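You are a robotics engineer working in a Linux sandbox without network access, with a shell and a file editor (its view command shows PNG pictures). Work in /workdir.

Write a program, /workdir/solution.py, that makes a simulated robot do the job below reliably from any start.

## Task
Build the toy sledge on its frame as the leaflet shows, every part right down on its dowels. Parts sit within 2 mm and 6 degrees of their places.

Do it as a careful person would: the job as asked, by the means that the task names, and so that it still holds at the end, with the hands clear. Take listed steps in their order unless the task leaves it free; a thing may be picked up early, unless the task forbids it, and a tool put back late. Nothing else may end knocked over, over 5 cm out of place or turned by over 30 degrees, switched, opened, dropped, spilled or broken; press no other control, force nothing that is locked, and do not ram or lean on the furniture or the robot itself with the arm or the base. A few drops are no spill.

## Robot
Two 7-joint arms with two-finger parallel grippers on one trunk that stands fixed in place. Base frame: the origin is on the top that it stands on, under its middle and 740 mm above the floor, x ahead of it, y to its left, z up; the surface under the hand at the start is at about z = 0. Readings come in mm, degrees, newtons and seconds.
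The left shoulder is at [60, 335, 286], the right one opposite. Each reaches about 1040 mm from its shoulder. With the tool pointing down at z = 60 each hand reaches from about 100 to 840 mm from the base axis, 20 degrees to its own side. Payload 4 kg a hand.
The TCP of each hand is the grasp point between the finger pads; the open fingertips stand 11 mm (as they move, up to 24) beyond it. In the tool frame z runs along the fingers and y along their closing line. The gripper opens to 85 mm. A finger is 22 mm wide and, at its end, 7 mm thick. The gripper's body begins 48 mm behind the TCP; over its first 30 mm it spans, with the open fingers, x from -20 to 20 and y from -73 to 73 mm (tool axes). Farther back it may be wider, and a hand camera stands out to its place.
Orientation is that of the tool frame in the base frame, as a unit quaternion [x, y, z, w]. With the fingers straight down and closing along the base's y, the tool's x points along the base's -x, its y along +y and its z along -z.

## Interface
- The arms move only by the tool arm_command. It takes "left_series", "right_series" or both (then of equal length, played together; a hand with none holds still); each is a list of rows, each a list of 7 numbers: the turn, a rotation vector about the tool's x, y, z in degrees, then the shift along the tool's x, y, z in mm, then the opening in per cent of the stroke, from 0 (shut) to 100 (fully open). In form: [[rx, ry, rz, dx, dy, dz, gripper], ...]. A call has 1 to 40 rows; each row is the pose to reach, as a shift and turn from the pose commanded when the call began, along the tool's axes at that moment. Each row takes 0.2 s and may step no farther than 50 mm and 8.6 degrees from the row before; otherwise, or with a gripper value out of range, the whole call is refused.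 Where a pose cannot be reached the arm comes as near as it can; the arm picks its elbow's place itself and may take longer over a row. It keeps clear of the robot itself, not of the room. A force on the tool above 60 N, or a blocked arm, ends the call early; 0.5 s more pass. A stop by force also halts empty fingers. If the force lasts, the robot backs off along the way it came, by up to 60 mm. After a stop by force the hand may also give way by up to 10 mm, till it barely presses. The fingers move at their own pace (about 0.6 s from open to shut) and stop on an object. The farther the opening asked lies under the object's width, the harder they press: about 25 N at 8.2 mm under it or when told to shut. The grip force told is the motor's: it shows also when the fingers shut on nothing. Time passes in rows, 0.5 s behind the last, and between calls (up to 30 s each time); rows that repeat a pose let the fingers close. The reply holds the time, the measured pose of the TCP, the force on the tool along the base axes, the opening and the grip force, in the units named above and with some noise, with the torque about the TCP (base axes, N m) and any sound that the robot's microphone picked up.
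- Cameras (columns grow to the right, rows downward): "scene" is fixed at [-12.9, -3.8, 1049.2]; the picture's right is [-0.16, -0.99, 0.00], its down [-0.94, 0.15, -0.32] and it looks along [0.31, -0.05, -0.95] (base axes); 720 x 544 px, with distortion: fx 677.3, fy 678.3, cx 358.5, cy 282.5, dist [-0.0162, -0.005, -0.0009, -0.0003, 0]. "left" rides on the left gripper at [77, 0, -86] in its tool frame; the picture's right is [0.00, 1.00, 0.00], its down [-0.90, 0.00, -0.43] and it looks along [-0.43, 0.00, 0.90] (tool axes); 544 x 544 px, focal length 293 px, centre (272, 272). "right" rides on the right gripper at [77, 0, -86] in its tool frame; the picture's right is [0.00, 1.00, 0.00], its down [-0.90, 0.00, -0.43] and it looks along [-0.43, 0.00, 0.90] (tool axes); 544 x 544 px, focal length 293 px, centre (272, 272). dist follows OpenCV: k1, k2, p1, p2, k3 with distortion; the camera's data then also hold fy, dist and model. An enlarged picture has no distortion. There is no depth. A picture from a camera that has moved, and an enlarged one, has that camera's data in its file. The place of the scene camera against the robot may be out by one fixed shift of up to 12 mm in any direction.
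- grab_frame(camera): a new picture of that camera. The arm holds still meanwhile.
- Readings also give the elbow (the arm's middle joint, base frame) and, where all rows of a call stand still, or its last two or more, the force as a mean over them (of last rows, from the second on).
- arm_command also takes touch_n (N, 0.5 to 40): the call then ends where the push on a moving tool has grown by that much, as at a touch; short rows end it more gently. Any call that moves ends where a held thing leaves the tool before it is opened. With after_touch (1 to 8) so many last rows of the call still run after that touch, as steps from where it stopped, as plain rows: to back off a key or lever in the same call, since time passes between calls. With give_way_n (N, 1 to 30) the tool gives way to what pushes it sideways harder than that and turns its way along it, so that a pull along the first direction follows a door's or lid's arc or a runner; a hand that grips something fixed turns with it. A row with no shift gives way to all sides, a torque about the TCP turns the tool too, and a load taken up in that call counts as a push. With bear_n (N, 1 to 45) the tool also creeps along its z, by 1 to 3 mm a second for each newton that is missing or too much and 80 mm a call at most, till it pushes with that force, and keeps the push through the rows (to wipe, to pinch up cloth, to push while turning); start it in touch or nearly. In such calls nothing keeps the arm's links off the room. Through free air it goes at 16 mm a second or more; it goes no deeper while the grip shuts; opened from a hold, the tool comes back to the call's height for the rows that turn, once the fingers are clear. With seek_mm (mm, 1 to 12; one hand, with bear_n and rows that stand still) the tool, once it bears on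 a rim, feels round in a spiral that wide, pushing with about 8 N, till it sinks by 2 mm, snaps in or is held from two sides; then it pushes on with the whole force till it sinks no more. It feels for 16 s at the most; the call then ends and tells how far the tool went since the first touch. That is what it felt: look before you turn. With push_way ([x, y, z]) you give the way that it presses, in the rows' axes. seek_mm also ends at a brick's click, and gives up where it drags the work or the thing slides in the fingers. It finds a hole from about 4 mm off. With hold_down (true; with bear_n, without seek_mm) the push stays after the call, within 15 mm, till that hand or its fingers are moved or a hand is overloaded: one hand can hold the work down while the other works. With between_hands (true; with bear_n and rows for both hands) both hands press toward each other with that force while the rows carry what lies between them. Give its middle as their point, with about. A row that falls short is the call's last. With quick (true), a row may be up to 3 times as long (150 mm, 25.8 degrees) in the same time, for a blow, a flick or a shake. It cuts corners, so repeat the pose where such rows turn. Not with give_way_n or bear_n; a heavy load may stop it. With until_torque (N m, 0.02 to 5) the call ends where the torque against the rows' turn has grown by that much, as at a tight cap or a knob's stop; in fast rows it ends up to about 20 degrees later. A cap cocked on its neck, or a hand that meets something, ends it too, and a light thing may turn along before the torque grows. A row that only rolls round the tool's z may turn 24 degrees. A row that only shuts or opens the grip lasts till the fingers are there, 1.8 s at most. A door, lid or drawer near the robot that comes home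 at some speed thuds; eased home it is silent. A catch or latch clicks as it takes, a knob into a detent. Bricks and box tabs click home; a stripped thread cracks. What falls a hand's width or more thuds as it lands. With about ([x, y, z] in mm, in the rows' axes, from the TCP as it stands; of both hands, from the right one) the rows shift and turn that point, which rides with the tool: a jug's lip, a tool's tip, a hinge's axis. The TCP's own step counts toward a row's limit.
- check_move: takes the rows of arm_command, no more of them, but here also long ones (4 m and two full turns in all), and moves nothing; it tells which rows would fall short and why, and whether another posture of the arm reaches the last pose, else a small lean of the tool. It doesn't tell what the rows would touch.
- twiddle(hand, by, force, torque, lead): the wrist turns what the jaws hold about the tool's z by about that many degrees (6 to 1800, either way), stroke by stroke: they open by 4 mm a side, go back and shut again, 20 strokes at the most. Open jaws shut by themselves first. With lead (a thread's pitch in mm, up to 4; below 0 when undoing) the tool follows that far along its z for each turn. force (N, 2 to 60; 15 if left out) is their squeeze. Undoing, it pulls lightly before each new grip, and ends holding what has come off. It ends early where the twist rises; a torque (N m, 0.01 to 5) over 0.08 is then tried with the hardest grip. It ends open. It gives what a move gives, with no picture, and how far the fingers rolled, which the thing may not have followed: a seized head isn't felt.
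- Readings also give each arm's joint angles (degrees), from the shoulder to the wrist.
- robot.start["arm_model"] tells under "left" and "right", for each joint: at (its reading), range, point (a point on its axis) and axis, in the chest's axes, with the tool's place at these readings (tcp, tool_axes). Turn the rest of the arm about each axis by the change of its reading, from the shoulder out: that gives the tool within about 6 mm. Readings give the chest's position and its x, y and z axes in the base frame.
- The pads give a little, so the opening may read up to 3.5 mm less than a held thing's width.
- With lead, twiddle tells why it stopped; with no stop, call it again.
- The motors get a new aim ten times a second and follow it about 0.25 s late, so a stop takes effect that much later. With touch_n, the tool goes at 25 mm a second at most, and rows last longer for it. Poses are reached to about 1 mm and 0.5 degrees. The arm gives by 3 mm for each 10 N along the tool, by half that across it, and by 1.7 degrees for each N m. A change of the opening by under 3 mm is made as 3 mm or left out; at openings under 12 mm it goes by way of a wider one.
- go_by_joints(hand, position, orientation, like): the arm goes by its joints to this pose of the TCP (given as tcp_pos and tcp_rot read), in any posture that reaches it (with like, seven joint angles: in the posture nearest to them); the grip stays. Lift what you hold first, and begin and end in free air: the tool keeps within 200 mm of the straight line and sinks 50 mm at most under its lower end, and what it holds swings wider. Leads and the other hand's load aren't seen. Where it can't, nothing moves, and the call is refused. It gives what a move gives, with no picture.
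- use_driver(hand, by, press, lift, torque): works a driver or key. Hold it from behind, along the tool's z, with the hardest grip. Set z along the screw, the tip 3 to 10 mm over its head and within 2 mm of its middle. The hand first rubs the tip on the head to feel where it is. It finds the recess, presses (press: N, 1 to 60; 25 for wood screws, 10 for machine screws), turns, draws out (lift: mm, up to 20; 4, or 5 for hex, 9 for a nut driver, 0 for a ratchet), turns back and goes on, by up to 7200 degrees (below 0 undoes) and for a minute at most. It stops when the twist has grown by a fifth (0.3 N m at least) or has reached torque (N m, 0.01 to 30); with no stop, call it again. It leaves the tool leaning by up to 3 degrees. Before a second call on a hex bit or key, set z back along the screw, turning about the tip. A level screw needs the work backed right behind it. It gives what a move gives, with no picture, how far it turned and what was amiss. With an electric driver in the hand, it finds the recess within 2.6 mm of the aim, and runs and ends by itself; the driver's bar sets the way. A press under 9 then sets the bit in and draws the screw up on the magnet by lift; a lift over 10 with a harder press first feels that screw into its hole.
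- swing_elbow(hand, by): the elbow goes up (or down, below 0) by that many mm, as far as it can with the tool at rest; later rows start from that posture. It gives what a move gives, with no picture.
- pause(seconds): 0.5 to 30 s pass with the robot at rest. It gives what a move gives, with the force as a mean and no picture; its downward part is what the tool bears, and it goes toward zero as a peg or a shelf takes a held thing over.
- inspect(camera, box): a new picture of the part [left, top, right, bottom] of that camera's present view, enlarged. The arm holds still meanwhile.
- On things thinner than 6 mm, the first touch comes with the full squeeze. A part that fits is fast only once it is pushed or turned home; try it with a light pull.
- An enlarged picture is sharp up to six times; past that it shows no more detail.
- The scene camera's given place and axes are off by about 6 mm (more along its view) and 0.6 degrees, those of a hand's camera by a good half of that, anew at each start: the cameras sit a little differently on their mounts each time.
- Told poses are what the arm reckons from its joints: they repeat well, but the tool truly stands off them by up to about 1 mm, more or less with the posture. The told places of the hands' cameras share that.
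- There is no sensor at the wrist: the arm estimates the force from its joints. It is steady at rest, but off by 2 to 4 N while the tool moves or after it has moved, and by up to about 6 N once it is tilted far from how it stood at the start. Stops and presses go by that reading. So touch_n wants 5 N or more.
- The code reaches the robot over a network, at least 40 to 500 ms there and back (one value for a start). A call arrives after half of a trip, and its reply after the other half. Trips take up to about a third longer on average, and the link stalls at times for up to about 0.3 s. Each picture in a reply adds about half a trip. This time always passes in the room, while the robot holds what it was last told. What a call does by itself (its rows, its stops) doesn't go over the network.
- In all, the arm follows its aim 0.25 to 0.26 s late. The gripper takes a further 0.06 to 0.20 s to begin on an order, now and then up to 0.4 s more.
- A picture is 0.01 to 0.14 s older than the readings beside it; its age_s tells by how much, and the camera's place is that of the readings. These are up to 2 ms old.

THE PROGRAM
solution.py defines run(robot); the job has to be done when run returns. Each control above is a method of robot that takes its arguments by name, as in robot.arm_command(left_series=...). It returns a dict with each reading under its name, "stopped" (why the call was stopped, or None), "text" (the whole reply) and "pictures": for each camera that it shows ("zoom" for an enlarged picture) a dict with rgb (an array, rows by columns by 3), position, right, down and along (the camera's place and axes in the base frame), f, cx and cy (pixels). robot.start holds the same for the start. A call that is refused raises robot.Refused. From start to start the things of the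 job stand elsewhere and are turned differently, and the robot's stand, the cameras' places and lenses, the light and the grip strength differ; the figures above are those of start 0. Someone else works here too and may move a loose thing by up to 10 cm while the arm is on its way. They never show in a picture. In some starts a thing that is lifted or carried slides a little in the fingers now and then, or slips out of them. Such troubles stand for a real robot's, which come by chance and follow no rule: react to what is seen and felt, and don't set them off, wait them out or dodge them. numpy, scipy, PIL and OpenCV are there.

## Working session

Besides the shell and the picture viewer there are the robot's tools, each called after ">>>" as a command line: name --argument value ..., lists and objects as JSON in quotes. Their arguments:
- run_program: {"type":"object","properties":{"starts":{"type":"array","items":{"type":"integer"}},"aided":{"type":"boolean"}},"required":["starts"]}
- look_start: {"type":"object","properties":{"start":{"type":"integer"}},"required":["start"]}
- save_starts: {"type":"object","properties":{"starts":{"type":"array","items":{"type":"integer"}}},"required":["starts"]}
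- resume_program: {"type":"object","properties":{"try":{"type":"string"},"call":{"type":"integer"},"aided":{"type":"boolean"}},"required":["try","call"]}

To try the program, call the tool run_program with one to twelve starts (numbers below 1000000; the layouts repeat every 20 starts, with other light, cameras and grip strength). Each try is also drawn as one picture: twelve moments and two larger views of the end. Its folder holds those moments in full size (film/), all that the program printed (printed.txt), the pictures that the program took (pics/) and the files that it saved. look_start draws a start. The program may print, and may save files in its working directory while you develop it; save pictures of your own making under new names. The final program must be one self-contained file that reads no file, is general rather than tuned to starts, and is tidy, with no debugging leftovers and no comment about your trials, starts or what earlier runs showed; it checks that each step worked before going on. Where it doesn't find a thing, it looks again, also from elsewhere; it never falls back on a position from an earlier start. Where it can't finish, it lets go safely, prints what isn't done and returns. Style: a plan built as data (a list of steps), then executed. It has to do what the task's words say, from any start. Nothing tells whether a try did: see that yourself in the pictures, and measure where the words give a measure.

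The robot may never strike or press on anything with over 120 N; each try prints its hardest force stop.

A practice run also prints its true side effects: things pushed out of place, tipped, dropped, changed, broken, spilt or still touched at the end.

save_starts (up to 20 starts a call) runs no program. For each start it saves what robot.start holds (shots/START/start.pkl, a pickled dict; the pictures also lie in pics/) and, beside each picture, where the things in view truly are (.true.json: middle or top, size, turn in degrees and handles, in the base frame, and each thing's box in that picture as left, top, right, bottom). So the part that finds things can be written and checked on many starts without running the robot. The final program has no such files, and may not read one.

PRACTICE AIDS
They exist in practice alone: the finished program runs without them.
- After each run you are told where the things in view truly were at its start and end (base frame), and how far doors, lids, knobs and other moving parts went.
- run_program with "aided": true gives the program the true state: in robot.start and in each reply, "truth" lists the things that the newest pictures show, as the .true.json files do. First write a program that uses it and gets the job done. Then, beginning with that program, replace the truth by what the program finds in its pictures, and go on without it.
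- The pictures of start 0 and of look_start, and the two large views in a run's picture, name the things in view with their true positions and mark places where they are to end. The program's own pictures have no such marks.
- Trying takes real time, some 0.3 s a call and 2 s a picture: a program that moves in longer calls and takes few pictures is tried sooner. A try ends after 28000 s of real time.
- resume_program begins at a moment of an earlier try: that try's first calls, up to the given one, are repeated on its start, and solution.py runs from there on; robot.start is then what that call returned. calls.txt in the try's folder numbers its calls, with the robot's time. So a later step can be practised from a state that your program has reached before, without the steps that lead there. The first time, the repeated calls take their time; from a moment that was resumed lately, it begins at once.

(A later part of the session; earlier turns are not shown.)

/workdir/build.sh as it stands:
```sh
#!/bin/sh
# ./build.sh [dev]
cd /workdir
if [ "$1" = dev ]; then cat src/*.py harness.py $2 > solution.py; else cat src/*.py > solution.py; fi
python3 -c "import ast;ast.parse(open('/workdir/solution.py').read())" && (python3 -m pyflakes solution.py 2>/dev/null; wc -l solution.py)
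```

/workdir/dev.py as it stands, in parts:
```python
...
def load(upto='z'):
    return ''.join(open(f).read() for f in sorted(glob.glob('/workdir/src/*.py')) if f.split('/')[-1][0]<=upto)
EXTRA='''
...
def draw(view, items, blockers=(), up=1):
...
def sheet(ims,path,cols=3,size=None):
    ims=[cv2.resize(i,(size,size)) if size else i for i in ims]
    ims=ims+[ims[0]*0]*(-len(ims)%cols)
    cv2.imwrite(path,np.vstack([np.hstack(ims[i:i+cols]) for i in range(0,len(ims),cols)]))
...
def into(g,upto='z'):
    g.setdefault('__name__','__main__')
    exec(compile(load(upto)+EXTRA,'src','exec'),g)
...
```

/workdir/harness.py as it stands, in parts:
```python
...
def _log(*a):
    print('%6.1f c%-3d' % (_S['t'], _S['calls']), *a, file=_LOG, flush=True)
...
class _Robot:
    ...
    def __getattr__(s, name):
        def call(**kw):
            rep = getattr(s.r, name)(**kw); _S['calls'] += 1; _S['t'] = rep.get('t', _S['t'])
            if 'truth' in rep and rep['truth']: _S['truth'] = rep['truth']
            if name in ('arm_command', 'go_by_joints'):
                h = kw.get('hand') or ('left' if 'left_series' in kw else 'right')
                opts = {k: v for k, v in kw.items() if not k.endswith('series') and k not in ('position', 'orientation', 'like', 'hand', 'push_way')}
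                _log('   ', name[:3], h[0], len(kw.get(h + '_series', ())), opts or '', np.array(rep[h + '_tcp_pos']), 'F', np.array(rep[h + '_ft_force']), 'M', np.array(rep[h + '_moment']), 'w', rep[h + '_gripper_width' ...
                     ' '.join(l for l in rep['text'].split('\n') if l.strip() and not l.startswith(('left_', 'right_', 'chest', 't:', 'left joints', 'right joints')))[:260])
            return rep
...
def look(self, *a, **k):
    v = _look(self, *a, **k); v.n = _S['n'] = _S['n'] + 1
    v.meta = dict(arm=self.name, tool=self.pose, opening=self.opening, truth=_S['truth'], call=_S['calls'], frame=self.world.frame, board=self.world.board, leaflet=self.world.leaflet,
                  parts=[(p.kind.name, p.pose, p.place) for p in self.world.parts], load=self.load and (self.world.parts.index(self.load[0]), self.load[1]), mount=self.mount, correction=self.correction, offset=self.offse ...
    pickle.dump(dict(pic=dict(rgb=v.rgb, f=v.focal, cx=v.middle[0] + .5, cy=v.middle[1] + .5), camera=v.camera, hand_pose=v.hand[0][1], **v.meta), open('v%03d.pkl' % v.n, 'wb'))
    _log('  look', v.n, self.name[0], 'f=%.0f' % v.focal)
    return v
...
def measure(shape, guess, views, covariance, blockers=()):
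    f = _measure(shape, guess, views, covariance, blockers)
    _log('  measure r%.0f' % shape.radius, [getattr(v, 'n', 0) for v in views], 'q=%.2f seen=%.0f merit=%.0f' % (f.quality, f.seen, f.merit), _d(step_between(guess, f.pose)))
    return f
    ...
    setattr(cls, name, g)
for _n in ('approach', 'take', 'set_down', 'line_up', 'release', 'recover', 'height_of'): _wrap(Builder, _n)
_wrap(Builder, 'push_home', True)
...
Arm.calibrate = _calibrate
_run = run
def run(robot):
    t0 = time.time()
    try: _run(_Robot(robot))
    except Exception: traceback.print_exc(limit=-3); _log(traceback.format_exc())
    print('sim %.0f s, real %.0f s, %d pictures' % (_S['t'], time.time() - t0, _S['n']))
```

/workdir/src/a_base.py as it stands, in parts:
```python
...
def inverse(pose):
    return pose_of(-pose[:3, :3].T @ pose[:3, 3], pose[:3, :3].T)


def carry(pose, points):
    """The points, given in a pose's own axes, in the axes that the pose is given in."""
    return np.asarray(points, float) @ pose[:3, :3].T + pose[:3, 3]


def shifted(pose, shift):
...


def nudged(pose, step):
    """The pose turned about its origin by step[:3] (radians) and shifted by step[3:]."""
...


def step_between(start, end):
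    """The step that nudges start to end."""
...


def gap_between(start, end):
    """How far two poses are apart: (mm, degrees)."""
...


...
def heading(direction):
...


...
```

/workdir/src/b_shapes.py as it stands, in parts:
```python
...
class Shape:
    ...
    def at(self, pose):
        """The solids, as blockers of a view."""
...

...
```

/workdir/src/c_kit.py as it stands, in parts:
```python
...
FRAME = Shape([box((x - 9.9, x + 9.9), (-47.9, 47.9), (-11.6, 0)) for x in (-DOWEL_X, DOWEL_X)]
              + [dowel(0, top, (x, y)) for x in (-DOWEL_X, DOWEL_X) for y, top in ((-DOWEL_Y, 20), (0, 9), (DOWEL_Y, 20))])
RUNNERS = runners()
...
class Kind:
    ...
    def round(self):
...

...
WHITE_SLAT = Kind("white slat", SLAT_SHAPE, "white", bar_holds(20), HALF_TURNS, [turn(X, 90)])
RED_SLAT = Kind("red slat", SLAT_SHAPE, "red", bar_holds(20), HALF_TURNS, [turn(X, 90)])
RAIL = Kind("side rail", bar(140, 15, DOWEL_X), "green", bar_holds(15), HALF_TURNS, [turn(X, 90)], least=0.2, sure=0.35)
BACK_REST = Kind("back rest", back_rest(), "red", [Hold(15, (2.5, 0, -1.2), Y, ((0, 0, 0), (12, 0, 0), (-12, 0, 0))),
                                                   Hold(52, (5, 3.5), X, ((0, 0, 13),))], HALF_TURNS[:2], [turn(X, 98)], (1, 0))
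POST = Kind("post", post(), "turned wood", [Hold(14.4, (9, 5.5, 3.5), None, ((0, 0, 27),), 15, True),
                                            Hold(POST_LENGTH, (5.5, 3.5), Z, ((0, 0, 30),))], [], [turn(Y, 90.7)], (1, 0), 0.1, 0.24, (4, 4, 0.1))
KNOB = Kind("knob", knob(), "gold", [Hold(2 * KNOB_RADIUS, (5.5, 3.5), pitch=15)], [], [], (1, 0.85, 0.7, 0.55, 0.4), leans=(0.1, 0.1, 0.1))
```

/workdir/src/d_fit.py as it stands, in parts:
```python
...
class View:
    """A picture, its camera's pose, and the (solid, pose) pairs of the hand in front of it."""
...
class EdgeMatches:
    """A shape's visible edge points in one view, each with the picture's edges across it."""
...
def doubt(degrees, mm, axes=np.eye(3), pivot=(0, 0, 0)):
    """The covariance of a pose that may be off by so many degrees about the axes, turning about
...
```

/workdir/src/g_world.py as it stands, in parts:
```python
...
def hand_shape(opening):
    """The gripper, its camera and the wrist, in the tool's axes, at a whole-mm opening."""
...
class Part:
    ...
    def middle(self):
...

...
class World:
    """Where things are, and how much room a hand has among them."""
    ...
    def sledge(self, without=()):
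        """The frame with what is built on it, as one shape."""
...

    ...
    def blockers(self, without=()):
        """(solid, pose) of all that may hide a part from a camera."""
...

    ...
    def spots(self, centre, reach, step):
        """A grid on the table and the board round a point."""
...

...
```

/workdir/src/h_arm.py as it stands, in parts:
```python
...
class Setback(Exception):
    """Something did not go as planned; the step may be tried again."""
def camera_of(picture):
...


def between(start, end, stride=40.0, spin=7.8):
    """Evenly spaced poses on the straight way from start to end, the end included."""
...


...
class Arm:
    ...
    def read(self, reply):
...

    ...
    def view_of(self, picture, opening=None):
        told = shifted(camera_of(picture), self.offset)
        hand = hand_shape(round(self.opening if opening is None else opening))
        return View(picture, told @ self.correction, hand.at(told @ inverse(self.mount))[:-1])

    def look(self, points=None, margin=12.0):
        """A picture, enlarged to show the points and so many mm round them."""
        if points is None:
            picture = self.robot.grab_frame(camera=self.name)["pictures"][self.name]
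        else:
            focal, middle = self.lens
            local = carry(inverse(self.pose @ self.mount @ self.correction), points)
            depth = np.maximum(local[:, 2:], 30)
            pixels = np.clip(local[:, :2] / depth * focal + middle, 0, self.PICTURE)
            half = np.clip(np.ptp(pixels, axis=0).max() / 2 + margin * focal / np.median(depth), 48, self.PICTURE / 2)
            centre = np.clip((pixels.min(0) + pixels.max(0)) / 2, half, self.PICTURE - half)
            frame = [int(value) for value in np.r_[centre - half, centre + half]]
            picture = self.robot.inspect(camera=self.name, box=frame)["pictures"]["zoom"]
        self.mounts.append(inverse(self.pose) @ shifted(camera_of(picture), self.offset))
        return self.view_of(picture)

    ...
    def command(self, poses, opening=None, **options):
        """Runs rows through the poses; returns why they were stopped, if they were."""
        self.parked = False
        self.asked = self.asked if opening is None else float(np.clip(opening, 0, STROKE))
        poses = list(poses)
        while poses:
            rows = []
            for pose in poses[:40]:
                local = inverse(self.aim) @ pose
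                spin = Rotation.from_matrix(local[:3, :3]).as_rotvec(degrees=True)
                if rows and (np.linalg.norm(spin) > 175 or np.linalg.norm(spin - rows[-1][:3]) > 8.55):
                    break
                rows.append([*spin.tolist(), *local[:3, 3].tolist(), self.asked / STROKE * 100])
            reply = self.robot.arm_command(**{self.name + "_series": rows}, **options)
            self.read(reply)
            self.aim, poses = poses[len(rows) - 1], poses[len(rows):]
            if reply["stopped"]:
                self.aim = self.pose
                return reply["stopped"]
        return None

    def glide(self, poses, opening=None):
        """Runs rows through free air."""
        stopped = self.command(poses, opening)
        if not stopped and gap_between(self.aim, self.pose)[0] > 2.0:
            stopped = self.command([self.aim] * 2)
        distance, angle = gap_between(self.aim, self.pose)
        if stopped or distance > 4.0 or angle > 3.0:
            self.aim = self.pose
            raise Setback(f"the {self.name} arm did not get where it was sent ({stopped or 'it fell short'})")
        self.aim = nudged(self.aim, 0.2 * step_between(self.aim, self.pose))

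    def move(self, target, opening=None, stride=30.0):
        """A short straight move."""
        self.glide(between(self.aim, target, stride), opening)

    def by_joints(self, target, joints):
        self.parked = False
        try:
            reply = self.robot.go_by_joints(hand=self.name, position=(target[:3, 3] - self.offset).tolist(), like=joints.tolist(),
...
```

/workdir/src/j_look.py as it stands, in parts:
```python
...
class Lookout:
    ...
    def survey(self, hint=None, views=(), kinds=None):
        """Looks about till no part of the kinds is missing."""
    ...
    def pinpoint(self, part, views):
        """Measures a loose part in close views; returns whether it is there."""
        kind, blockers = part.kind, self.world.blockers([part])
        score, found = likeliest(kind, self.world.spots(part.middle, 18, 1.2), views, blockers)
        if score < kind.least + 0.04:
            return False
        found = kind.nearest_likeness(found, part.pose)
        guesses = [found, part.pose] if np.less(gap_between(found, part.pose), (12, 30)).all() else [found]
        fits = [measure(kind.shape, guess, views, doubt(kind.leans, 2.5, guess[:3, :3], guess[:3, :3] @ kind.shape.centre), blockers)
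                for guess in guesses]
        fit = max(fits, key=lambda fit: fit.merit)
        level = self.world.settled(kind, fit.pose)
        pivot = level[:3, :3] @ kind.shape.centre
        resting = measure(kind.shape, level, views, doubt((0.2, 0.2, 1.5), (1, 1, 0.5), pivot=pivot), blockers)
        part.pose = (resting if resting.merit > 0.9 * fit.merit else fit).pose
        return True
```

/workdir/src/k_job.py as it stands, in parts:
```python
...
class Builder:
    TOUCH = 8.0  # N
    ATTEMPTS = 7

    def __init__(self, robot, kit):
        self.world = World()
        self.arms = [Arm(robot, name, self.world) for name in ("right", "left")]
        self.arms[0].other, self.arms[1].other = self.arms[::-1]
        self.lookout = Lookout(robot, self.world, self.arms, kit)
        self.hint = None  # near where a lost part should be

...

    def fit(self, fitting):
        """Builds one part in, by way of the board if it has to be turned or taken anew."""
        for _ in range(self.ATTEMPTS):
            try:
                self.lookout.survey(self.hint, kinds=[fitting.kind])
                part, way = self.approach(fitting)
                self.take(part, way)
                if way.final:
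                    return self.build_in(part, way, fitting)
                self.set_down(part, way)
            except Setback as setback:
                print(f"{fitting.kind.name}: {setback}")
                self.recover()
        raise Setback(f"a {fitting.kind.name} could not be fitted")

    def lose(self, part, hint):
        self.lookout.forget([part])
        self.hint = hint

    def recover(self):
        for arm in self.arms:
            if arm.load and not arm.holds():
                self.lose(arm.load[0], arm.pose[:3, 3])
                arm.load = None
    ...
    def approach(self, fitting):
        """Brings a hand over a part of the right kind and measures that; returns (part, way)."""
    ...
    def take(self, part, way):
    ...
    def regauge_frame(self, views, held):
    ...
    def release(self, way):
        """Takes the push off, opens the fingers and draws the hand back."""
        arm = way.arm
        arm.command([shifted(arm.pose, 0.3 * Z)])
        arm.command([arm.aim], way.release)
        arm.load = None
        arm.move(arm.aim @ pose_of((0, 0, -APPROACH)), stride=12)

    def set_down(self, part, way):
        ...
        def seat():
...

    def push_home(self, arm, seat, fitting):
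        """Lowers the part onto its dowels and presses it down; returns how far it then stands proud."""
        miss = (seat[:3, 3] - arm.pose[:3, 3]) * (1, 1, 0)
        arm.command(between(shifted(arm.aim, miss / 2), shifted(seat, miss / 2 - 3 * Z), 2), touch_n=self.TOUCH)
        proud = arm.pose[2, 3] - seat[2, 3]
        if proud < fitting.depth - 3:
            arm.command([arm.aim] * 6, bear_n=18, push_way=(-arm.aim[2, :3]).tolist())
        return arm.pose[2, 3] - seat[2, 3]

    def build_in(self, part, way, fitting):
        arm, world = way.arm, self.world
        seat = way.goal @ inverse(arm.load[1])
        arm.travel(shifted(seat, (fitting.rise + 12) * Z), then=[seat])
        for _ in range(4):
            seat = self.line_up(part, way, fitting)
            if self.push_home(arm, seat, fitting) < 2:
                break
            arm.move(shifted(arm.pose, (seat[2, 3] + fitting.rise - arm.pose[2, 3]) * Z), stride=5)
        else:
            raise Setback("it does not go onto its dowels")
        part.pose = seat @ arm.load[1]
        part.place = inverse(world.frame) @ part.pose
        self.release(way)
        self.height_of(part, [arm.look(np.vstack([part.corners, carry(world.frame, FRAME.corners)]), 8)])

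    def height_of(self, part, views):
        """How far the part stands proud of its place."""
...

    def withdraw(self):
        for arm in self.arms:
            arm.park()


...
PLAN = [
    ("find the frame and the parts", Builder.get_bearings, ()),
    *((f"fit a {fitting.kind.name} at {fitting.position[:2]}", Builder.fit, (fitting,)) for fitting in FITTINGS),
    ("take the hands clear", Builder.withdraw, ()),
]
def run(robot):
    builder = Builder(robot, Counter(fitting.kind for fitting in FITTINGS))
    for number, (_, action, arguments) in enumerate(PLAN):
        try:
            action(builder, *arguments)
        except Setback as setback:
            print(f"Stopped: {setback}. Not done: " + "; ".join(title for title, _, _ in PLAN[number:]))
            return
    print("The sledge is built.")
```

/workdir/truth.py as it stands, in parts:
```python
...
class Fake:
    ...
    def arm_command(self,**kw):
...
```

```bash
cd /workdir && python3 - <<'E'
p='/workdir/src/h_arm.py'; s=open(p).read()
old=s[s.index("            reply = self.robot.arm_command("):s.index("    def move(self")]
new='''            reply = self.robot.arm_command(**{self.name + "_series": rows}, **options)
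            self.read(reply)
            if reply["stopped"]:
                ends = [self.aim] + poses[:len(rows)]
                track = [pose for a, b in zip(ends, ends[1:]) for pose in between(a, b, 0.25, 0.25)]
                self.aim = min(track, key=lambda pose: np.linalg.norm(pose - self.pose))
                return reply["stopped"]
            self.aim, poses = poses[len(rows) - 1], poses[len(rows):]
        return None

    def glide(self, poses, opening=None):
        """Runs rows through free air."""
        target = poses[-1]
        stopped = self.command(poses, opening)
        if not stopped and gap_between(target, self.pose)[0] > 2.0:
            stopped = self.command([target] * 2)
        if not stopped and 2.0 < gap_between(target, self.pose)[0] < 15 and np.linalg.norm(self.force) < 8:
            self.aim = self.pose
            stopped = self.command(between(self.aim, target))
        distance, angle = gap_between(target, self.pose)
        if stopped or distance > 4.0 or angle > 3.0:
            self.aim = self.pose
            raise Setback(f"the {self.name} arm did not get where it was sent ({stopped or 'it fell short'})")
        self.aim = nudged(self.aim, 0.2 * step_between(self.aim, self.pose))

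'''
s=s.replace(old,new)
s=s.replace("""        self.mounts.append(inverse(self.pose) @ shifted(camera_of(picture), self.offset))
""","""        told = shifted(camera_of(picture), self.offset)
        self.mounts.append(inverse(self.pose) @ told)
        self.pose = told @ inverse(self.mount)
""")
open(p,'w').write(s)

p='/workdir/src/j_look.py'; s=open(p).read()
s=s.replace("self.world.spots(part.middle, 18, 1.2)","self.world.spots(part.middle, 22, 1.2)")
open(p,'w').write(s)

p='/workdir/src/k_job.py'; s=open(p).read()
old=s[s.index("    def fit(self"):s.index("    def lose(self")]
new='''    def fit(self, fitting):
        """Builds one part in, by way of the board if it has to be turned or taken anew."""
        for _ in range(self.ATTEMPTS):
            try:
                if self.filling(fitting) is None:
                    self.lookout.survey(self.hint, kinds=[fitting.kind])
                    part, way = self.approach(fitting)
                    self.take(part, way)
                    if not way.final:
                        self.set_down(part, way)
                        continue
                    self.build_in(part, way, fitting)
                return self.check(self.filling(fitting))
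            except Setback as setback:
                print(f"{fitting.kind.name}: {setback}")
                self.recover()
        raise Setback(f"a {fitting.kind.name} could not be fitted")

    def filling(self, fitting):
        """The part that is built in at the fitting's place, if any."""
        return next((part for part in self.world.built if gap_between(part.place, fitting.place)[0] < 1), None)

'''
s=s.replace(old,new)
old=s[s.index("    def push_home(self"):s.index("    def build_in(self")]
new='''    def press(self, arm):
        """Pushes down till nothing gives any more."""
        give = self.PUSH * (0.15 + 0.15 * arm.pose[2, 2] ** 2)
        for _ in range(6):
            level = arm.pose[2, 3]
            arm.command(between(arm.aim, shifted(arm.aim, (level - give - arm.aim[2, 3]) * Z), 2))
            if level - arm.pose[2, 3] < give / 2:
                return

    def push_home(self, arm, seat, fitting):
        """Lowers the part onto its dowels and presses it down; returns how far it then stands proud."""
        miss = (seat[:3, 3] - arm.pose[:3, 3]) * (0.4, 0.4, 0)
        arm.command(between(arm.aim, shifted(seat, miss - 2 * Z), 2), touch_n=self.TOUCH)
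        if arm.pose[2, 3] - seat[2, 3] < fitting.depth - 3:
            self.press(arm)
        return arm.pose[2, 3] - seat[2, 3]

'''
s=s.replace(old,new).replace("    TOUCH = 8.0  # N\n","    TOUCH, PUSH = 8.0, 14.0  # N\n")
s=s.replace("arm.command([shifted(arm.pose, 0.3 * Z)])","arm.command([shifted(arm.aim, (arm.pose[2, 3] + 0.2 - arm.aim[2, 3]) * Z)])")
old=s[s.index("        self.height_of(part, [arm.look"):s.index("    def withdraw(self")]
new='''
    def check(self, part):
        """Makes sure that the part is right down."""
        arm = next(arm for arm in self.arms if not arm.parked)
        views = [arm.look(np.vstack([part.corners, carry(self.world.frame, FRAME.corners)]), 8)]
        self.regauge_frame(views, part)
        measure(part.kind.shape, part.pose, views, doubt((1, 2, 0.3), (0.3, 0.3, 3), part.pose[:3, :3]), self.world.blockers([part]))

'''
s=s.replace(old,new)
s=s.replace('''            print(f"Stopped: {setback}. Not done: " + "; ".join(title for title, _, _ in PLAN[number:]))''','''            print(f"Stopped: {setback}. Not done: " + "; ".join(title for title, _, _ in PLAN[number:]))''')
open(p,'w').write(s)
p='/workdir/harness.py'; s=open(p).read()
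s=s.replace("'height_of'","'check'").replace("rep['stopped'] or '',","(rep['stopped'] or '')[:90],").replace("'right joints')))","'right joints', 'stopped in')))")
s=s.replace("_run = run\n","_run = run\n_print = print\ndef print(*a, **k):\n    if 'file' not in k: _log('PRINT', *a); a = [str(x)[:140] for x in a]\n    _print(*a, **k)\n")
open(p,'w').write(s)
E
./build.sh dev
```

```text
1941 solution.py
```

>>> run_program --starts '[4,5]' --aided true

```text
start 4: the program ran to its end; ended at 291 s after 111 calls; force stops 0; side effects: sledge slat1 is still touched; picture: runs/010_start4/film.png
truly, at the start (base frame, mm): deck slat middle [337.0, 236.0, 14.0], turned -90.0 degrees; deck slat middle [290.0, 250.0, 14.0], turned -100.0 degrees; deck slat middle [423.0, 198.0, 14.0], turned -84.0 degrees; turned post middle [220.0, -202.0, 39.0], turned 70.0 degrees; turned post middle [277.0, -427.0, 39.0], turned 19.0 degrees; turned post middle [276.0, -259.0, 39.0], turned -96.0 degrees; turned post middle [230.0, -291.0, 39.0], turned -88.0 degrees; side rail middle [354.0, -304.0, 14.0], turned -90.0 degrees; side rail middle [413.0, -332.0, 14.0], turned 88.0 degrees; back rest middle [509.0, 301.0, 30.0], turned -143.0 degrees; glitter knob middle [516.0, -261.0, 19.0], turned -117.0 degrees; glitter knob middle [472.0, -392.0, 19.0], turned -138.0 degrees; sledge frame middle [414.0, -36.0, 45.0], turned -90.0 degrees; sledge leaflet middle [669.0, -116.0, 133.0], turned -89.0 degrees; sledge kit board middle [364.0, -34.0, 9.0], turned -90.0 degrees; green t-shirt middle [383.0, 503.0, 32.0], its own corners (two of the hem, then the upper outer ends) [[378.0, 582.0, 1.0], [387.0, 510.0, 1.0], [285.0, 454.0, 1.0], [460.0, 558.0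, 1.0]], the middle of its top edge [361.0, 419.0, 5.0], 20% lying open
truly, at the end (base frame, mm): deck slat middle [414.0, -25.0, 62.0], turned -90.0 degrees; deck slat middle [378.0, -27.0, 88.0], turned 90.0 degrees; deck slat middle [450.0, -25.0, 62.0], turned -90.0 degrees; turned post middle [220.0, -202.0, 39.0], turned 70.0 degrees; turned post middle [277.0, -427.0, 39.0], turned 19.0 degrees; turned post middle [276.0, -259.0, 39.0], turned -96.0 degrees; turned post middle [230.0, -291.0, 39.0], turned -88.0 degrees; side rail middle [354.0, -304.0, 14.0], turned -90.0 degrees; side rail middle [413.0, -332.0, 14.0], turned 88.0 degrees; back rest middle [509.0, 301.0, 30.0], turned -143.0 degrees; glitter knob middle [516.0, -261.0, 19.0], turned -117.0 degrees; glitter knob middle [472.0, -392.0, 19.0], turned -138.0 degrees; sledge frame middle [414.0, -37.0, 45.0], turned -90.0 degrees; sledge kit board middle [364.0, -34.0, 9.0], turned -90.0 degrees; red velvet cloth middle [348.0, -556.0, 20.0], its own corners [[416.0, -607.0, 2.0], [376.0, -515.0, 0.0], [349.0, -445.0, 0.0], [281.0, -546.0, 2.0]], 17% lying open; sledge leaflet middle [669.0, -116.0, 133.0], turned -89.0 degrees
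white slat: the fingers met something on their way down
red slat: it does not go onto its dowels
Stopped: still holding. Not done: fit a red slat at (0, -36.0); fit a post at (-56.0, 36.0); fit a post at (-56.0, -36.0); fit a post at (56
sim 291 s, real 522 s, 33 pictures

start 5: the program ran to its end; ended at 682 s after 276 calls; force stops 0; side effects: sledge back is still touched; picture: runs/010_start5/film.png
truly, at the start (base frame, mm): deck slat middle [337.0, 336.0, 14.0], turned -90.0 degrees; deck slat middle [279.0, 336.0, 14.0], turned -90.0 degrees; deck slat middle [395.0, 336.0, 14.0], turned -90.0 degrees; turned post middle [168.0, -104.0, 30.0], turned -121.0 degrees; turned post middle [305.0, -222.0, 39.0], turned -135.0 degrees; turned post middle [258.0, -295.0, 39.0], turned -60.0 degrees; turned post middle [201.0, -341.0, 30.0], turned 31.0 degrees; side rail middle [508.0, -194.0, 14.0], turned -2.0 degrees; side rail middle [395.0, -157.0, 14.0], turned 98.0 degrees; back rest middle [468.0, 431.0, 30.0], turned -49.0 degrees; glitter knob middle [395.0, -318.0, 19.0], turned -119.0 degrees; glitter knob middle [515.0, -290.0, 19.0], turned 29.0 degrees; sledge frame middle [414.0, 64.0, 45.0], turned -90.0 degrees; sledge kit board middle [364.0, 66.0, 9.0], turned -90.0 degrees; sledge leaflet middle [656.0, 54.0, 133.0], turned -94.0 degrees; green t-shirt middle [383.0, 603.0, 32.0], its own corners (two of the hem, then the upper outer ends) [[378.0, 682.0, 1.0], [387.0, 610.0, 1.0], [285.0, 554.0, 1.0], [460.0, 658.0, 1.0]], the middle of its top edge [361.0, 519.0, 5.0], 20% lying open
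truly, at the end (base frame, mm): deck slat middle [414.0, 77.0, 62.0], turned -90.0 degrees; deck slat middle [378.0, 77.0, 62.0], turned 90.0 degrees; deck slat middle [450.0, 77.0, 62.0], turned -90.0 degrees; turned post middle [378.0, 133.0, 96.0], turned 164.0 degrees; turned post middle [450.0, 133.0, 96.0], turned -179.0 degrees; turned post middle [450.0, 21.0, 96.0], turned -105.0 degrees; turned post middle [378.0, 21.0, 96.0], turned 12.0 degrees; side rail middle [450.0, 77.0, 113.0], turned 89.0 degrees; side rail middle [378.0, 77.0, 113.0], turned 89.0 degrees; back rest middle [417.0, 133.0, 153.0], turned 180.0 degrees; glitter knob middle [395.0, -318.0, 19.0], turned -119.0 degrees; glitter knob middle [515.0, -290.0, 19.0], turned 29.0 degrees; sledge frame middle [414.0, 65.0, 45.0], turned -90.0 degrees; sledge kit board middle [364.0, 66.0, 9.0], turned -90.0 degrees; red velvet cloth middle [348.0, -456.0, 20.0], its own corners [[415.0, -507.0, 2.0], [376.0, -415.0, 0.0], [349.0, -345.0, 0.0], [281.0, -446.0, 2.0]], 17% lying open; sledge leaflet middle [656.0, 54.0, 133.0], turned -94.0 degrees
back rest: it does not go onto its dowels
Stopped: still holding. Not done: fit a back rest at (-56.0, 0); fit a knob at (56.0, 36.0); fit a knob at (56.0, -36.0); take the hands cle
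sim 682 s, real 1277 s, 78 pictures
```

```bash
cd /workdir && cat > lg.sh <<'E'
#!/bin/sh
# lg.sh run from to
sed 's/  */ /g; s/\[ /[/g; s/stopped in row \([0-9]*\) ([a-z]* hand): /STOP\1 /; s/the force on the tool changed by as much.*/touch/; s/array//; s/{.touch_n.: \([0-9]*\).0}/T\1/; s/ M \[[^]]*\]//' runs/$1/dev.txt | awk -v a=$2 -v b=$3 '$1>=a && $1<=b' | cut -c1-${4:-170}
E
chmod +x lg.sh; ./lg.sh 010_start4 128 142; echo; ./lg.sh 010_start4 228 290
```

```text
 132.0 c38 arm l 1 [336.7 234.7 70.9] F [-0.1 0.7 0.1] w 37.5 0.0 
 134.8 c39 arm l 8 T8 [337.9 234.9 40.3] F [0.5 -0.5 -0.7] w 37.5 0.0 STOP8 touch
 136.2 c40 arm l 2 [337. 235.4 86. ] F [0.1 1. -0.8] w 37.5 0.0 
 136.2 c40 take SETBACK the fingers met something on their way down
 136.2 c40 PRINT white slat: the fingers met something on their way down
 136.2 c40 RECOVER
 138.3 c41 arm l 1 T8 [336.3 234.9 115.6] F [-0.5 -0.7 0.2] w 37.5 0.1 
 140.6 c42 arm l 3 [337.3 214.1 201.9] F [0. 0.6 0. ] w 37.5 0.2 
 140.6 c43 look 15 l f=530
 140.6 c43 likeliest white slat [15] 0.38 (([348. , 162. , 13.5]), 0)
 140.6 c43 APPROACH white slat
 140.6 c43 way white slat [348. 162. 13.5] left final cost 1.2 88/0 > 90/0 open 38 32 grip [0. 0. 21.81]

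 234.0 c82 arm l 10 [229.6 228.2 130.8] F [1.3 0.5 0.1] w 38.0 0.1 
 234.0 c83 look 26 l f=627
 236.1 c84 arm l 2 [286.2 229.6 86.8] F [0.9 0.4 0.3] w 38.0 0.1 
 236.1 c85 look 27 l f=525
 236.1 c85 likeliest red slat [26, 27] 0.61 (([290.8, 248.8, 13.5]), 0)
 236.1 c85 measure r85 [26, 27] q=0.99 seen=668 merit=701 [-0.13 -0.32 0.92 -0.76 -0.46 0.38]
 236.1 c85 measure r85 [26, 27] q=0.99 seen=668 merit=701 [-0.13 -0.32 0.92 0.04 0.34 0.38]
 236.1 c85 measure r85 [26, 27] q=0.99 seen=669 merit=700 [-0.09 -0.1 -0. -0.01 0. 0.38]
 236.1 c85 TAKE red slat
 241.8 c86 arm l 1 [286.8 233. 73.3] F [0.1 0.5 0.8] w 38.0 0.1 
 244.3 c87 arm l 8 T8 [289. 242.6 38.8] F [1. -0.4 1. ] w 38.0 0.1 
 245.8 c88 arm l 1 [289.1 242.5 38.8] F [0.7 -1.4 0.6] w 20.0 39.5 
 247.1 c89 arm l 2 [289.3 242. 51. ] F [0.4 0.5 0. ] w 20.0 39.6 
 253.7 c90 arm l 26 [368.1 12.9 148. ] F [-1. 1.6 -0.1] w 20.0 39.6 
 255.6 c91 arm l 5 [377.7 -21. 124.2] F [-0.4 1.3 0.1] w 20.0 39.9 
 255.6 c91 LINE_UP red slat
 255.6 c92 look 28 l f=499
 255.6 c92 measure r85 [28] q=0.96 seen=299 merit=248 [0.05 0.07 0.09 -0.03 -0.27 -0.26]
 255.6 c92 measure r85 [28] q=0.96 seen=299 merit=247 [0.04 0.14 0.08 -0.03 -0.28 -0.27]
 255.6 c92 measure r95 [28] q=0.97 seen=656 merit=646 [-0.12 0.24 -0.03 0.37 0.73 -0.15]
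 259.4 c93 arm l 2 [377.8 -20.1 112.8] F [-0.4 -0.5 -0.2] w 20.0 40.2 
 259.4 c94 look 29 l f=499
 259.4 c94 measure r85 [29] q=0.95 seen=299 merit=246 [0.02 0.01 0. 0.02 -0.09 -0.02]
 259.4 c94 measure r85 [29] q=0.95 seen=299 merit=246 [0.02 0.01 0. 0.02 -0.09 -0.03]
 259.4 c94 measure r95 [29] q=0.97 seen=557 merit=561 [0.06 0.06 0.03 0.18 0.09 -0.24]
 263.1 c95 arm l 1 [378. -20. 112.5] F [0.4 -0.2 -0.2] w 20.0 39.3 
 263.1 c95 PUSH_HOME red slat
 265.2 c96 arm l 14 T8 [379.1 -20. 106.9] F [0.9 1.8 0.2] w 20.0 40.2 STOP6 touch
 265.2 c96 push_home -> 20.088092805519693
 266.5 c97 arm l 2 [379.5 -20.8 112.4] F [-1.1 1.4 -0.1] w 20.0 39.9 
 266.5 c97 LINE_UP red slat
 266.5 c98 look 30 l f=499
 266.5 c98 measure r85 [30] q=0.96 seen=298 merit=248 [0.13 0.01 -0.01 -0.04 -0.02 -0.03]
 266.5 c98 measure r85 [30] q=0.96 seen=298 merit=248 [0.13 0.03 -0.01 -0.04 -0.02 -0.04]
 266.5 c98 measure r95 [30] q=0.96 seen=559 merit=551 [0.02 0.05 -0. -0.12 -0.14 -0.01]
 270.0 c99 arm l 1 [378.7 -19.8 112.3] F [-2.1 1.2 2. ] w 20.0 40.0 
 270.0 c100 look 31 l f=499
 270.0 c100 measure r85 [31] q=0.96 seen=298 merit=245 [-0. -0.01 0. 0.03 -0.01 -0.04]
 270.0 c100 measure r85 [31] q=0.96 seen=298 merit=245 [-0. -0.03 0. 0.03 -0.01 -0.04]
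 270.0 c100 measure r95 [31] q=0.97 seen=558 merit=557 [0.01 -0.01 0.01 0.1 -0.14 0.06]
 273.5 c101 arm l 1 [378.9 -19.9 113.2] F [0.2 0.5 0.1] w 20.0 39.9 
 273.5 c101 PUSH_HOME red slat
 275.8 c102 arm l 15 T8 [378.7 -18.9 106.7] F [-1.3 2.1 1.5] w 20.0 39.9 STOP7 touch
 275.8 c102 push_home -> 19.75469157955243
 277.2 c103 arm l 2 [378.7 -18.9 113.1] F [-1.6 1.4 0.4] w 20.0 40.0 
 277.2 c103 LINE_UP red slat
 277.2 c104 look 32 l f=499
 277.2 c104 measure r85 [32] q=0.95 seen=300 merit=246 [0.26 0.02 0.02 -0.05 0.01 -0.01]
 277.2 c104 measure r85 [32] q=0.95 seen=300 merit=246 [0.26 0.03 0.02 -0.05 0.01 -0.01]
 277.2 c104 measure r95 [32] q=0.97 seen=557 merit=550 [-0.03 0.04 0.12 -0.05 -0.09 0.25]
 280.6 c105 arm l 1 [378.5 -20.1 112.8] F [-0.2 0.5 0.4] w 20.0 40.0 
 280.6 c105 PUSH_HOME red slat
 282.8 c106 arm l 14 T8 [378.9 -19.6 107. ] F [-1. 0.2 0.6] w 20.0 39.8 STOP6 touch
 282.8 c106 push_home -> 19.808453753858743
 284.1 c107 arm l 2 [378.6 -19.8 113.6] F [-0.4 0.2 -1.2] w 20.0 39.9 
 284.1 c107 LINE_UP red slat
 284.1 c108 look 33 l f=500
 284.1 c108 measure r85 [33] q=0.96 seen=298 merit=249 [0.05 0. 0. 0.04 -0.07 -0.03]
 284.1 c108 measure r85 [33] q=0.96 seen=298 merit=249 [0.05 0. 0. 0.04 -0.07 -0.04]
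 284.1 c108 measure r95 [33] q=0.96 seen=558 merit=567 [0.02 0.02 0.01 -0.08 0.05 -0.26]
 287.6 c109 arm l 1 [378.8 -19.5 113.2] F [-0.3 0.3 -1.2] w 20.0 40.0 
 287.6 c109 PUSH_HOME red slat
 289.8 c110 arm l 15 T8 [378.5 -19.6 106.8] F [-0.4 0.6 1. ] w 20.0 39.6 STOP6 touch
 289.8 c110 push_home -> 19.827912450058676
```

```bash
cd /workdir && cat >> dev.py <<'E'
EXTRA+='''
KINDS={k.name:k for k in (WHITE_SLAT,RED_SLAT,RAIL,BACK_REST,POST,KNOB)}
def logged(run,n):
    d=pickle.load(open(f'/workdir/runs/{run}/v{n:03d}.pkl','rb'))
    v=View(d['pic'],d['camera'],hand_shape(round(d['opening'])).at(d['hand_pose'])[:-1]); v.d=d; v.tool=d['tool']; v.n=n
    w=World(); w.frame,w.board,w.leaflet=d['frame'],d['board'],d['leaflet']; w.parts=[Part(KINDS[k],p,pl) for k,p,pl in d['parts']]; v.world=w; v.held=None
    if d['load']: v.held=w.parts[d['load'][0]]; v.grip=d['load'][1]; v.held.pose=v.tool@v.grip
    return v
def dstep(a,b):
    s=step_between(a,b); return np.r_[np.degrees(s[:3]),s[3:]].round(2)
def overlay(v,up=2):
    w=v.world; held=[v.held] if v.held else []
    a=draw(v,[(w.sledge(held),w.frame)],RUNNERS.at(w.frame)+[x for h in held for x in h.kind.shape.at(h.pose)],up)
    if v.held:
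        v2=View(dict(rgb=a[:,:,::-1],f=v.focal*up,cx=(v.middle[0]+.5)*up,cy=(v.middle[1]+.5)*up),v.camera,v.hand)
        m=EdgeMatches(v.held.kind.shape,v.held.pose,v2,[],1.0)
        for p in m.pixels: cv2.circle(a,tuple(np.round(p*16).astype(int)),14,(0,255,255),-1,cv2.LINE_AA,4)
    return a
'''
E
cat > t16.py <<'E'
import dev,sys; dev.into(globals())
run=sys.argv[1]; ims=[]
for n in map(int,sys.argv[2:]):
    v=logged(run,n); ims.append(overlay(v,2 if len(sys.argv)==3 else 1.3))
    if v.held: print(n,'held',v.held.pose[:3,3],'frame',v.world.frame[:3,3],heading(v.world.frame[:3,0]))
    print([(t['name'][:6],t['centre']) for t in v.d['truth'] if 'centre' in t and abs(t['centre'][1]-v.world.frame[1,3])<80 and t['centre'][0]<500])
sheet(ims,'tmp/v.png',min(2,len(ims)))
E
python3 t16.py 010_start4 33
```

```text
33 held [378.81 -28.23  88.2 ] frame [414.53 -26.28  57.37] -89.68695367139355
[('deck s', [414.0, -25.0, 62.0]), ('deck s', [378.0, -27.0, 88.0]), ('deck s', [450.0, -25.0, 62.0]), ('sledge', [414.0, -37.0, 45.0]), ('sledge', [364.0, -34.0, 9.0])]
```

View /workdir/tmp/v.png

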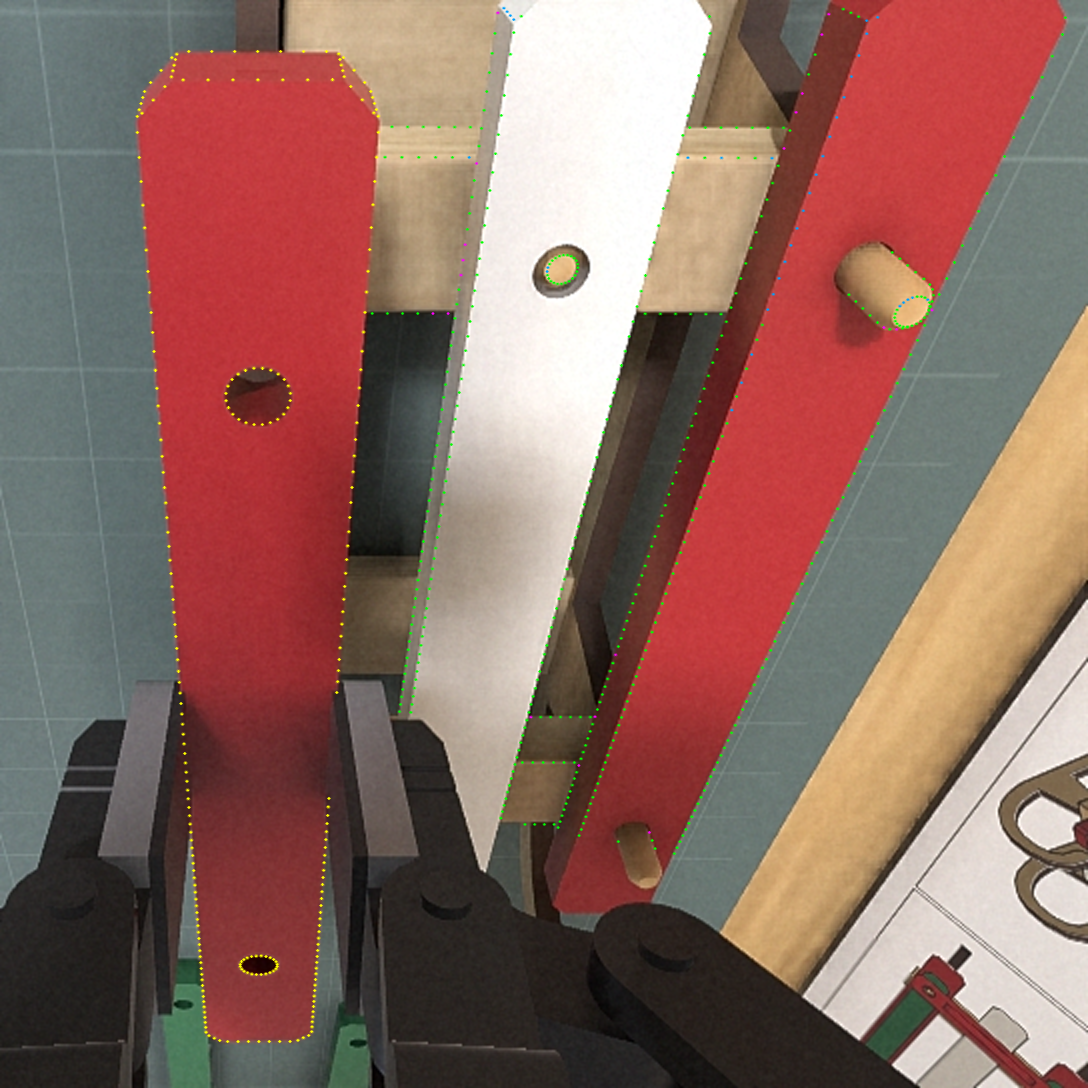

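```bash
cd /workdir && grep -n "push_home\|PRINT\|way " runs/010_start5/dev.txt | sed 's/  */ /g' | cut -c1-130; python3 t16.py 010_start5 78; ./lg.sh 010_start5 300 362 150
```

```text
96: 149.8 c45 way white slat [336. 336. 13.5] left final cost 3.8 -91/0 > -90/0 open 38 32 grip [ 0. 0. 21.81]
106: 162.5 c50 way white slat [337. 335.3 13.7] left final cost 3.1 -90/0 > -90/0 open 38 32 grip [ 0. 0. 24.31]
115: 170.3 c54 way white slat [337.4 335.1 14. ] left final cost 2.3 -90/0 > -90/0 open 38 32 grip [ 0. 0. 21.81]
144: 198.8 c69 push_home -> 0.7469317977232635
154: 202.7 c73 way red slat [394. 336. 13.5] left final cost 5.3 -91/0 > -90/0 open 38 27 grip [ 0. 0. 24.31]
183: 245.5 c88 push_home -> 0.006256092101637023
193: 249.3 c92 way red slat [278. 336. 13.5] right final cost 11.8 88/-14 > -90/-14 open 38 27 grip [ 0. -0. 25.51]
227: 318.1 c112 push_home -> -0.34724541480125026
237: 322.4 c116 way post [ 306. -222. 39.] right final cost 3.0 0/14 > -44/14 open 32.4 26.4 grip [-6.99 0. 41.55]
268: 366.9 c133 push_home -> 1.4487078514249134
278: 370.7 c137 way post [ 168.5 -104.4 30.5] right final cost 2.6 29/14 > -44/14 open 32.4 26.4 grip [-6.95 0. 41.56]
307: 409.4 c152 push_home -> 2.41011592750624
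318: 418.9 c157 push_home -> 1.3962543625578405
328: 422.6 c161 way post [ 258. -296. 39.] right final cost 3.4 -14/14 > -60/14 open 32.4 26.4 grip [-6.99 0. 41.55]
357: 461.6 c176 push_home -> 0.8625970241344021
367: 465.2 c180 way post [ 202.2 -341.9 30.5] right final cost 8.5 180/-39 > 161/-40 open 32.4 26.4 grip [17.35 -0.05 36.15]
396: 504.4 c195 push_home -> 0.0322083805033202
406: 508.1 c199 way side rail [ 508. -194. 13.5] right final cost 1.0 179/0 > -90/0 open 33 27 grip [ 0. 0. 21.96]
435: 546.8 c214 push_home -> 0.1972479601206203
445: 550.5 c218 way side rail [ 396. -158. 13.5] right final cost 0.7 -84/0 > -90/0 open 33 27 grip [ 0. 0. 21.96]
474: 586.2 c233 push_home -> 0.16196279908078282
484: 589.9 c237 way back rest [472. 426. 29.4] left final cost 1.1 -52/0 > 179/0 open 33 27 grip [ 0. 0. 21.96]
494: 602.8 c242 way back rest [468.2 430.6 30.2] left final cost 0.8 -49/0 > 179/0 open 33 27 grip [ 0. 0. 21.96]
522: 638.5 c256 push_home -> 9.797742791366119
538: 653.5 c263 push_home -> 2.490208102924953
558: 672.6 c271 push_home -> 9.669809769817306
568: 680.7 c275 push_home -> 9.311415479166726
570: 681.8 c276 PRINT back rest: it does not go onto its dowels
573: 681.8 c276 PRINT Stopped: still holding. Not done: fit a back rest at (-56.0, 0); fit a knob at (56.0, 36.0); fit a knob at (
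574: 681.8 c276 PRINT sim 682 s, real 1277 s, 78 pictures
78 held [417.3  132.26 136.63] frame [414.48  76.47  56.91] -90.41685442249884
[('deck s', [414.0, 77.0, 62.0]), ('deck s', [378.0, 77.0, 62.0]), ('deck s', [450.0, 77.0, 62.0]), ('turned', [378.0, 133.0, 96.0]), ('turned', [450.0, 133.0, 96.0]), ('turned', [450.0, 21.0, 96.0]), ('turned', [378.0, 21.0, 96.0]), ('side r', [450.0, 77.0, 113.0]), ('side r', [378.0, 77.0, 113.0]), ('back r', [416.0, 133.0, 152.0]), ('sledge', [414.0, 65.0, 45.0]), ('sledge', [364.0, 66.0, 9.0])]
 305.9 c105 arm r 27 [373.8 97.1 155.3] F [-0.7 1.2 -0.4] w 19.9 20.8 
 307.1 c106 arm r 3 [376.9 83.7 123.6] F [0.8 0.7 1.7] w 19.9 21.3 
 307.1 c106 LINE_UP red slat
 307.1 c107 look 33 r f=474
 307.1 c107 measure r85 [33] q=0.98 seen=306 merit=265 [-0.16 -0.34 0.04 -0.34 0.61 -0.21]
 307.1 c107 measure r85 [33] q=0.98 seen=306 merit=266 [-0.15 -0.69 0.04 -0.32 0.62 -0.2 ]
 307.1 c107 measure r95 [33] q=0.97 seen=633 merit=646 [0.12 -0.1 0.11 0.17 0.42 0.37]
 310.4 c108 arm r 2 [377.4 84.2 112.3] F [-0.4 0.6 1.3] w 19.9 20.4 
 310.4 c109 look 34 r f=470
 310.4 c109 measure r85 [34] q=0.96 seen=304 merit=260 [0.01 -0.21 -0. -0.03 0.03 -0. ]
 310.4 c109 measure r85 [34] q=0.96 seen=304 merit=261 [0.01 -0.41 -0. -0.01 0.03 -0. ]
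 310.4 c109 measure r95 [34] q=0.93 seen=576 merit=584 [0.08 0.03 0.06 -0.1 -0.02 -0. ]
 313.3 c110 arm r 1 [377.3 84.2 112.6] F [-0.2 0.5 1. ] w 19.9 20.8 
 313.3 c110 PUSH_HOME red slat
 317.1 c111 arm r 15 T8 [377.1 83.5 86. ] F [0. 0.2 5.3] w 19.9 21.1 
 318.1 c112 arm r 2 [377.2 83.5 85.8] F [-0.8 -1.1 9.8] w 19.9 21.0 
 318.1 c112 push_home -> -0.34724541480125026
 318.1 c112 RELEASE
 319.0 c113 arm r 1 [377.6 82.9 85.8] F [0. 0.4 2. ] w 19.9 20.6 
 320.6 c114 arm r 1 [377.3 83.2 86. ] F [0.7 0.6 0.3] w 27.2 0.1 
 322.4 c115 arm r 5 [376.7 95.7 134.6] F [0.6 0.3 -0.4] w 27.2 0.0 
 322.4 c115 CHECK red slat
 322.4 c116 look 35 r f=590
 322.4 c116 measure r95 [35] q=0.95 seen=712 merit=692 [-0.16 0.17 0.09 -0.6 0.09 -0.78]
 322.4 c116 measure r85 [35] q=0.99 seen=329 merit=266 [0. 0.26 -0.16 0.53 -0.01 0.57]
 322.4 c116 APPROACH post
 322.4 c116 way post [306. -222. 39.] right final cost 3.0 0/14 > -44/14 open 32.4 26.4 grip [-6.99 0. 41.55]
 331.9 c117 arm r 1 [377.1 95.6 134.2] F [0.8 0.3 -0.4] w 31.9 0.0 
 340.0 c118 go_ r 0 [333.4 -165.3 141.8] F [1.6 -0.1 0.3] w 31.9 0.0 
 340.9 c119 arm r 1 [332.2 -165.6 142. ] F [1.5 -0.4 0.8] w 31.9 0.0 
 340.9 c120 look 36 r f=1608
 342.5 c121 arm r 2 [320.6 -221.6 98.3] F [1.3 0.9 0.2] w 31.9 0.1 
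 342.5 c122 look 37 r f=1360
 342.5 c122 likeliest post [36, 37] 0.37 (([305.6, -222.4, 39. ]), 0)
 342.5 c122 measure r31 [36, 37] q=0.95 seen=243 merit=219 [0.02 0.06 0. 0.05 -0.01 1.15]
 342.5 c122 measure r31 [36, 37] q=0.95 seen=243 merit=219 [0.02 0.06 0. -0.35 -0.41 1.15]
 342.5 c122 measure r31 [36, 37] q=0.96 seen=243 merit=217 [0.02 0.05 0. 0. -0.02 0.9 ]
 342.5 c122 TAKE post
 347.8 c123 arm r 1 [316.6 -221.1 85. ] F [0.6 -0.1 0.7] w 31.9 0.1 
 349.9 c124 arm r 7 T8 [307.8 -221.4 51.5] F [1.4 -0.4 1.8] w 31.9 0.1 
 351.1 c125 arm r 1 [307.8 -221.4 51.6] F [1.5 -0.4 1.8] w 14.4 20.7 
 352.2 c126 arm r 2 [307.7 -221.2 63.2] F [0.4 -0.8 -1.7] w 14.4 21.1 
 356.2 c127 arm r 14 [452.4 130.7 137. ] F [1.1 -0.3 0.3] w 14.4 20.6 
 356.2 c127 LINE_UP post
 356.2 c128 look 38 r f=581
 356.2 c128 measure r31 [38] q=0.91 seen=119 merit=94 [-0.12 0.32 -0.02 -0.48 -0.27 -0.12]
 356.2 c128 measure r31 [38] q=0.92 seen=119 merit=94 [-0.09 0.44 -0.07 -0.48 -0.36 -0.45]
 356.2 c128 measure r95 [38] q=0.71 seen=851 merit=656 [-0.47 -0.21 0.02 0.03 -0.16 -0.71]
 359.7 c129 arm r 2 [451.5 130. 124. ] F [1.1 0.8 1.7] w 14.4 20.7 
 359.7 c130 look 39 r f=541
 359.7 c130 measure r31 [39] q=0.84 seen=120 merit=88 [0.06 -0.06 -0. 0.04 0.07 -0.08]
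 359.7 c130 measure r31 [39] q=0.86 seen=120 merit=89 [0.12 -0.01 -0.03 0.07 0.03 -0.33]
 359.7 c130 measure r95 [39] q=0.72 seen=802 merit=636 [-0.17 -0.06 0.02 0.19 -0.08 -0.05]
```

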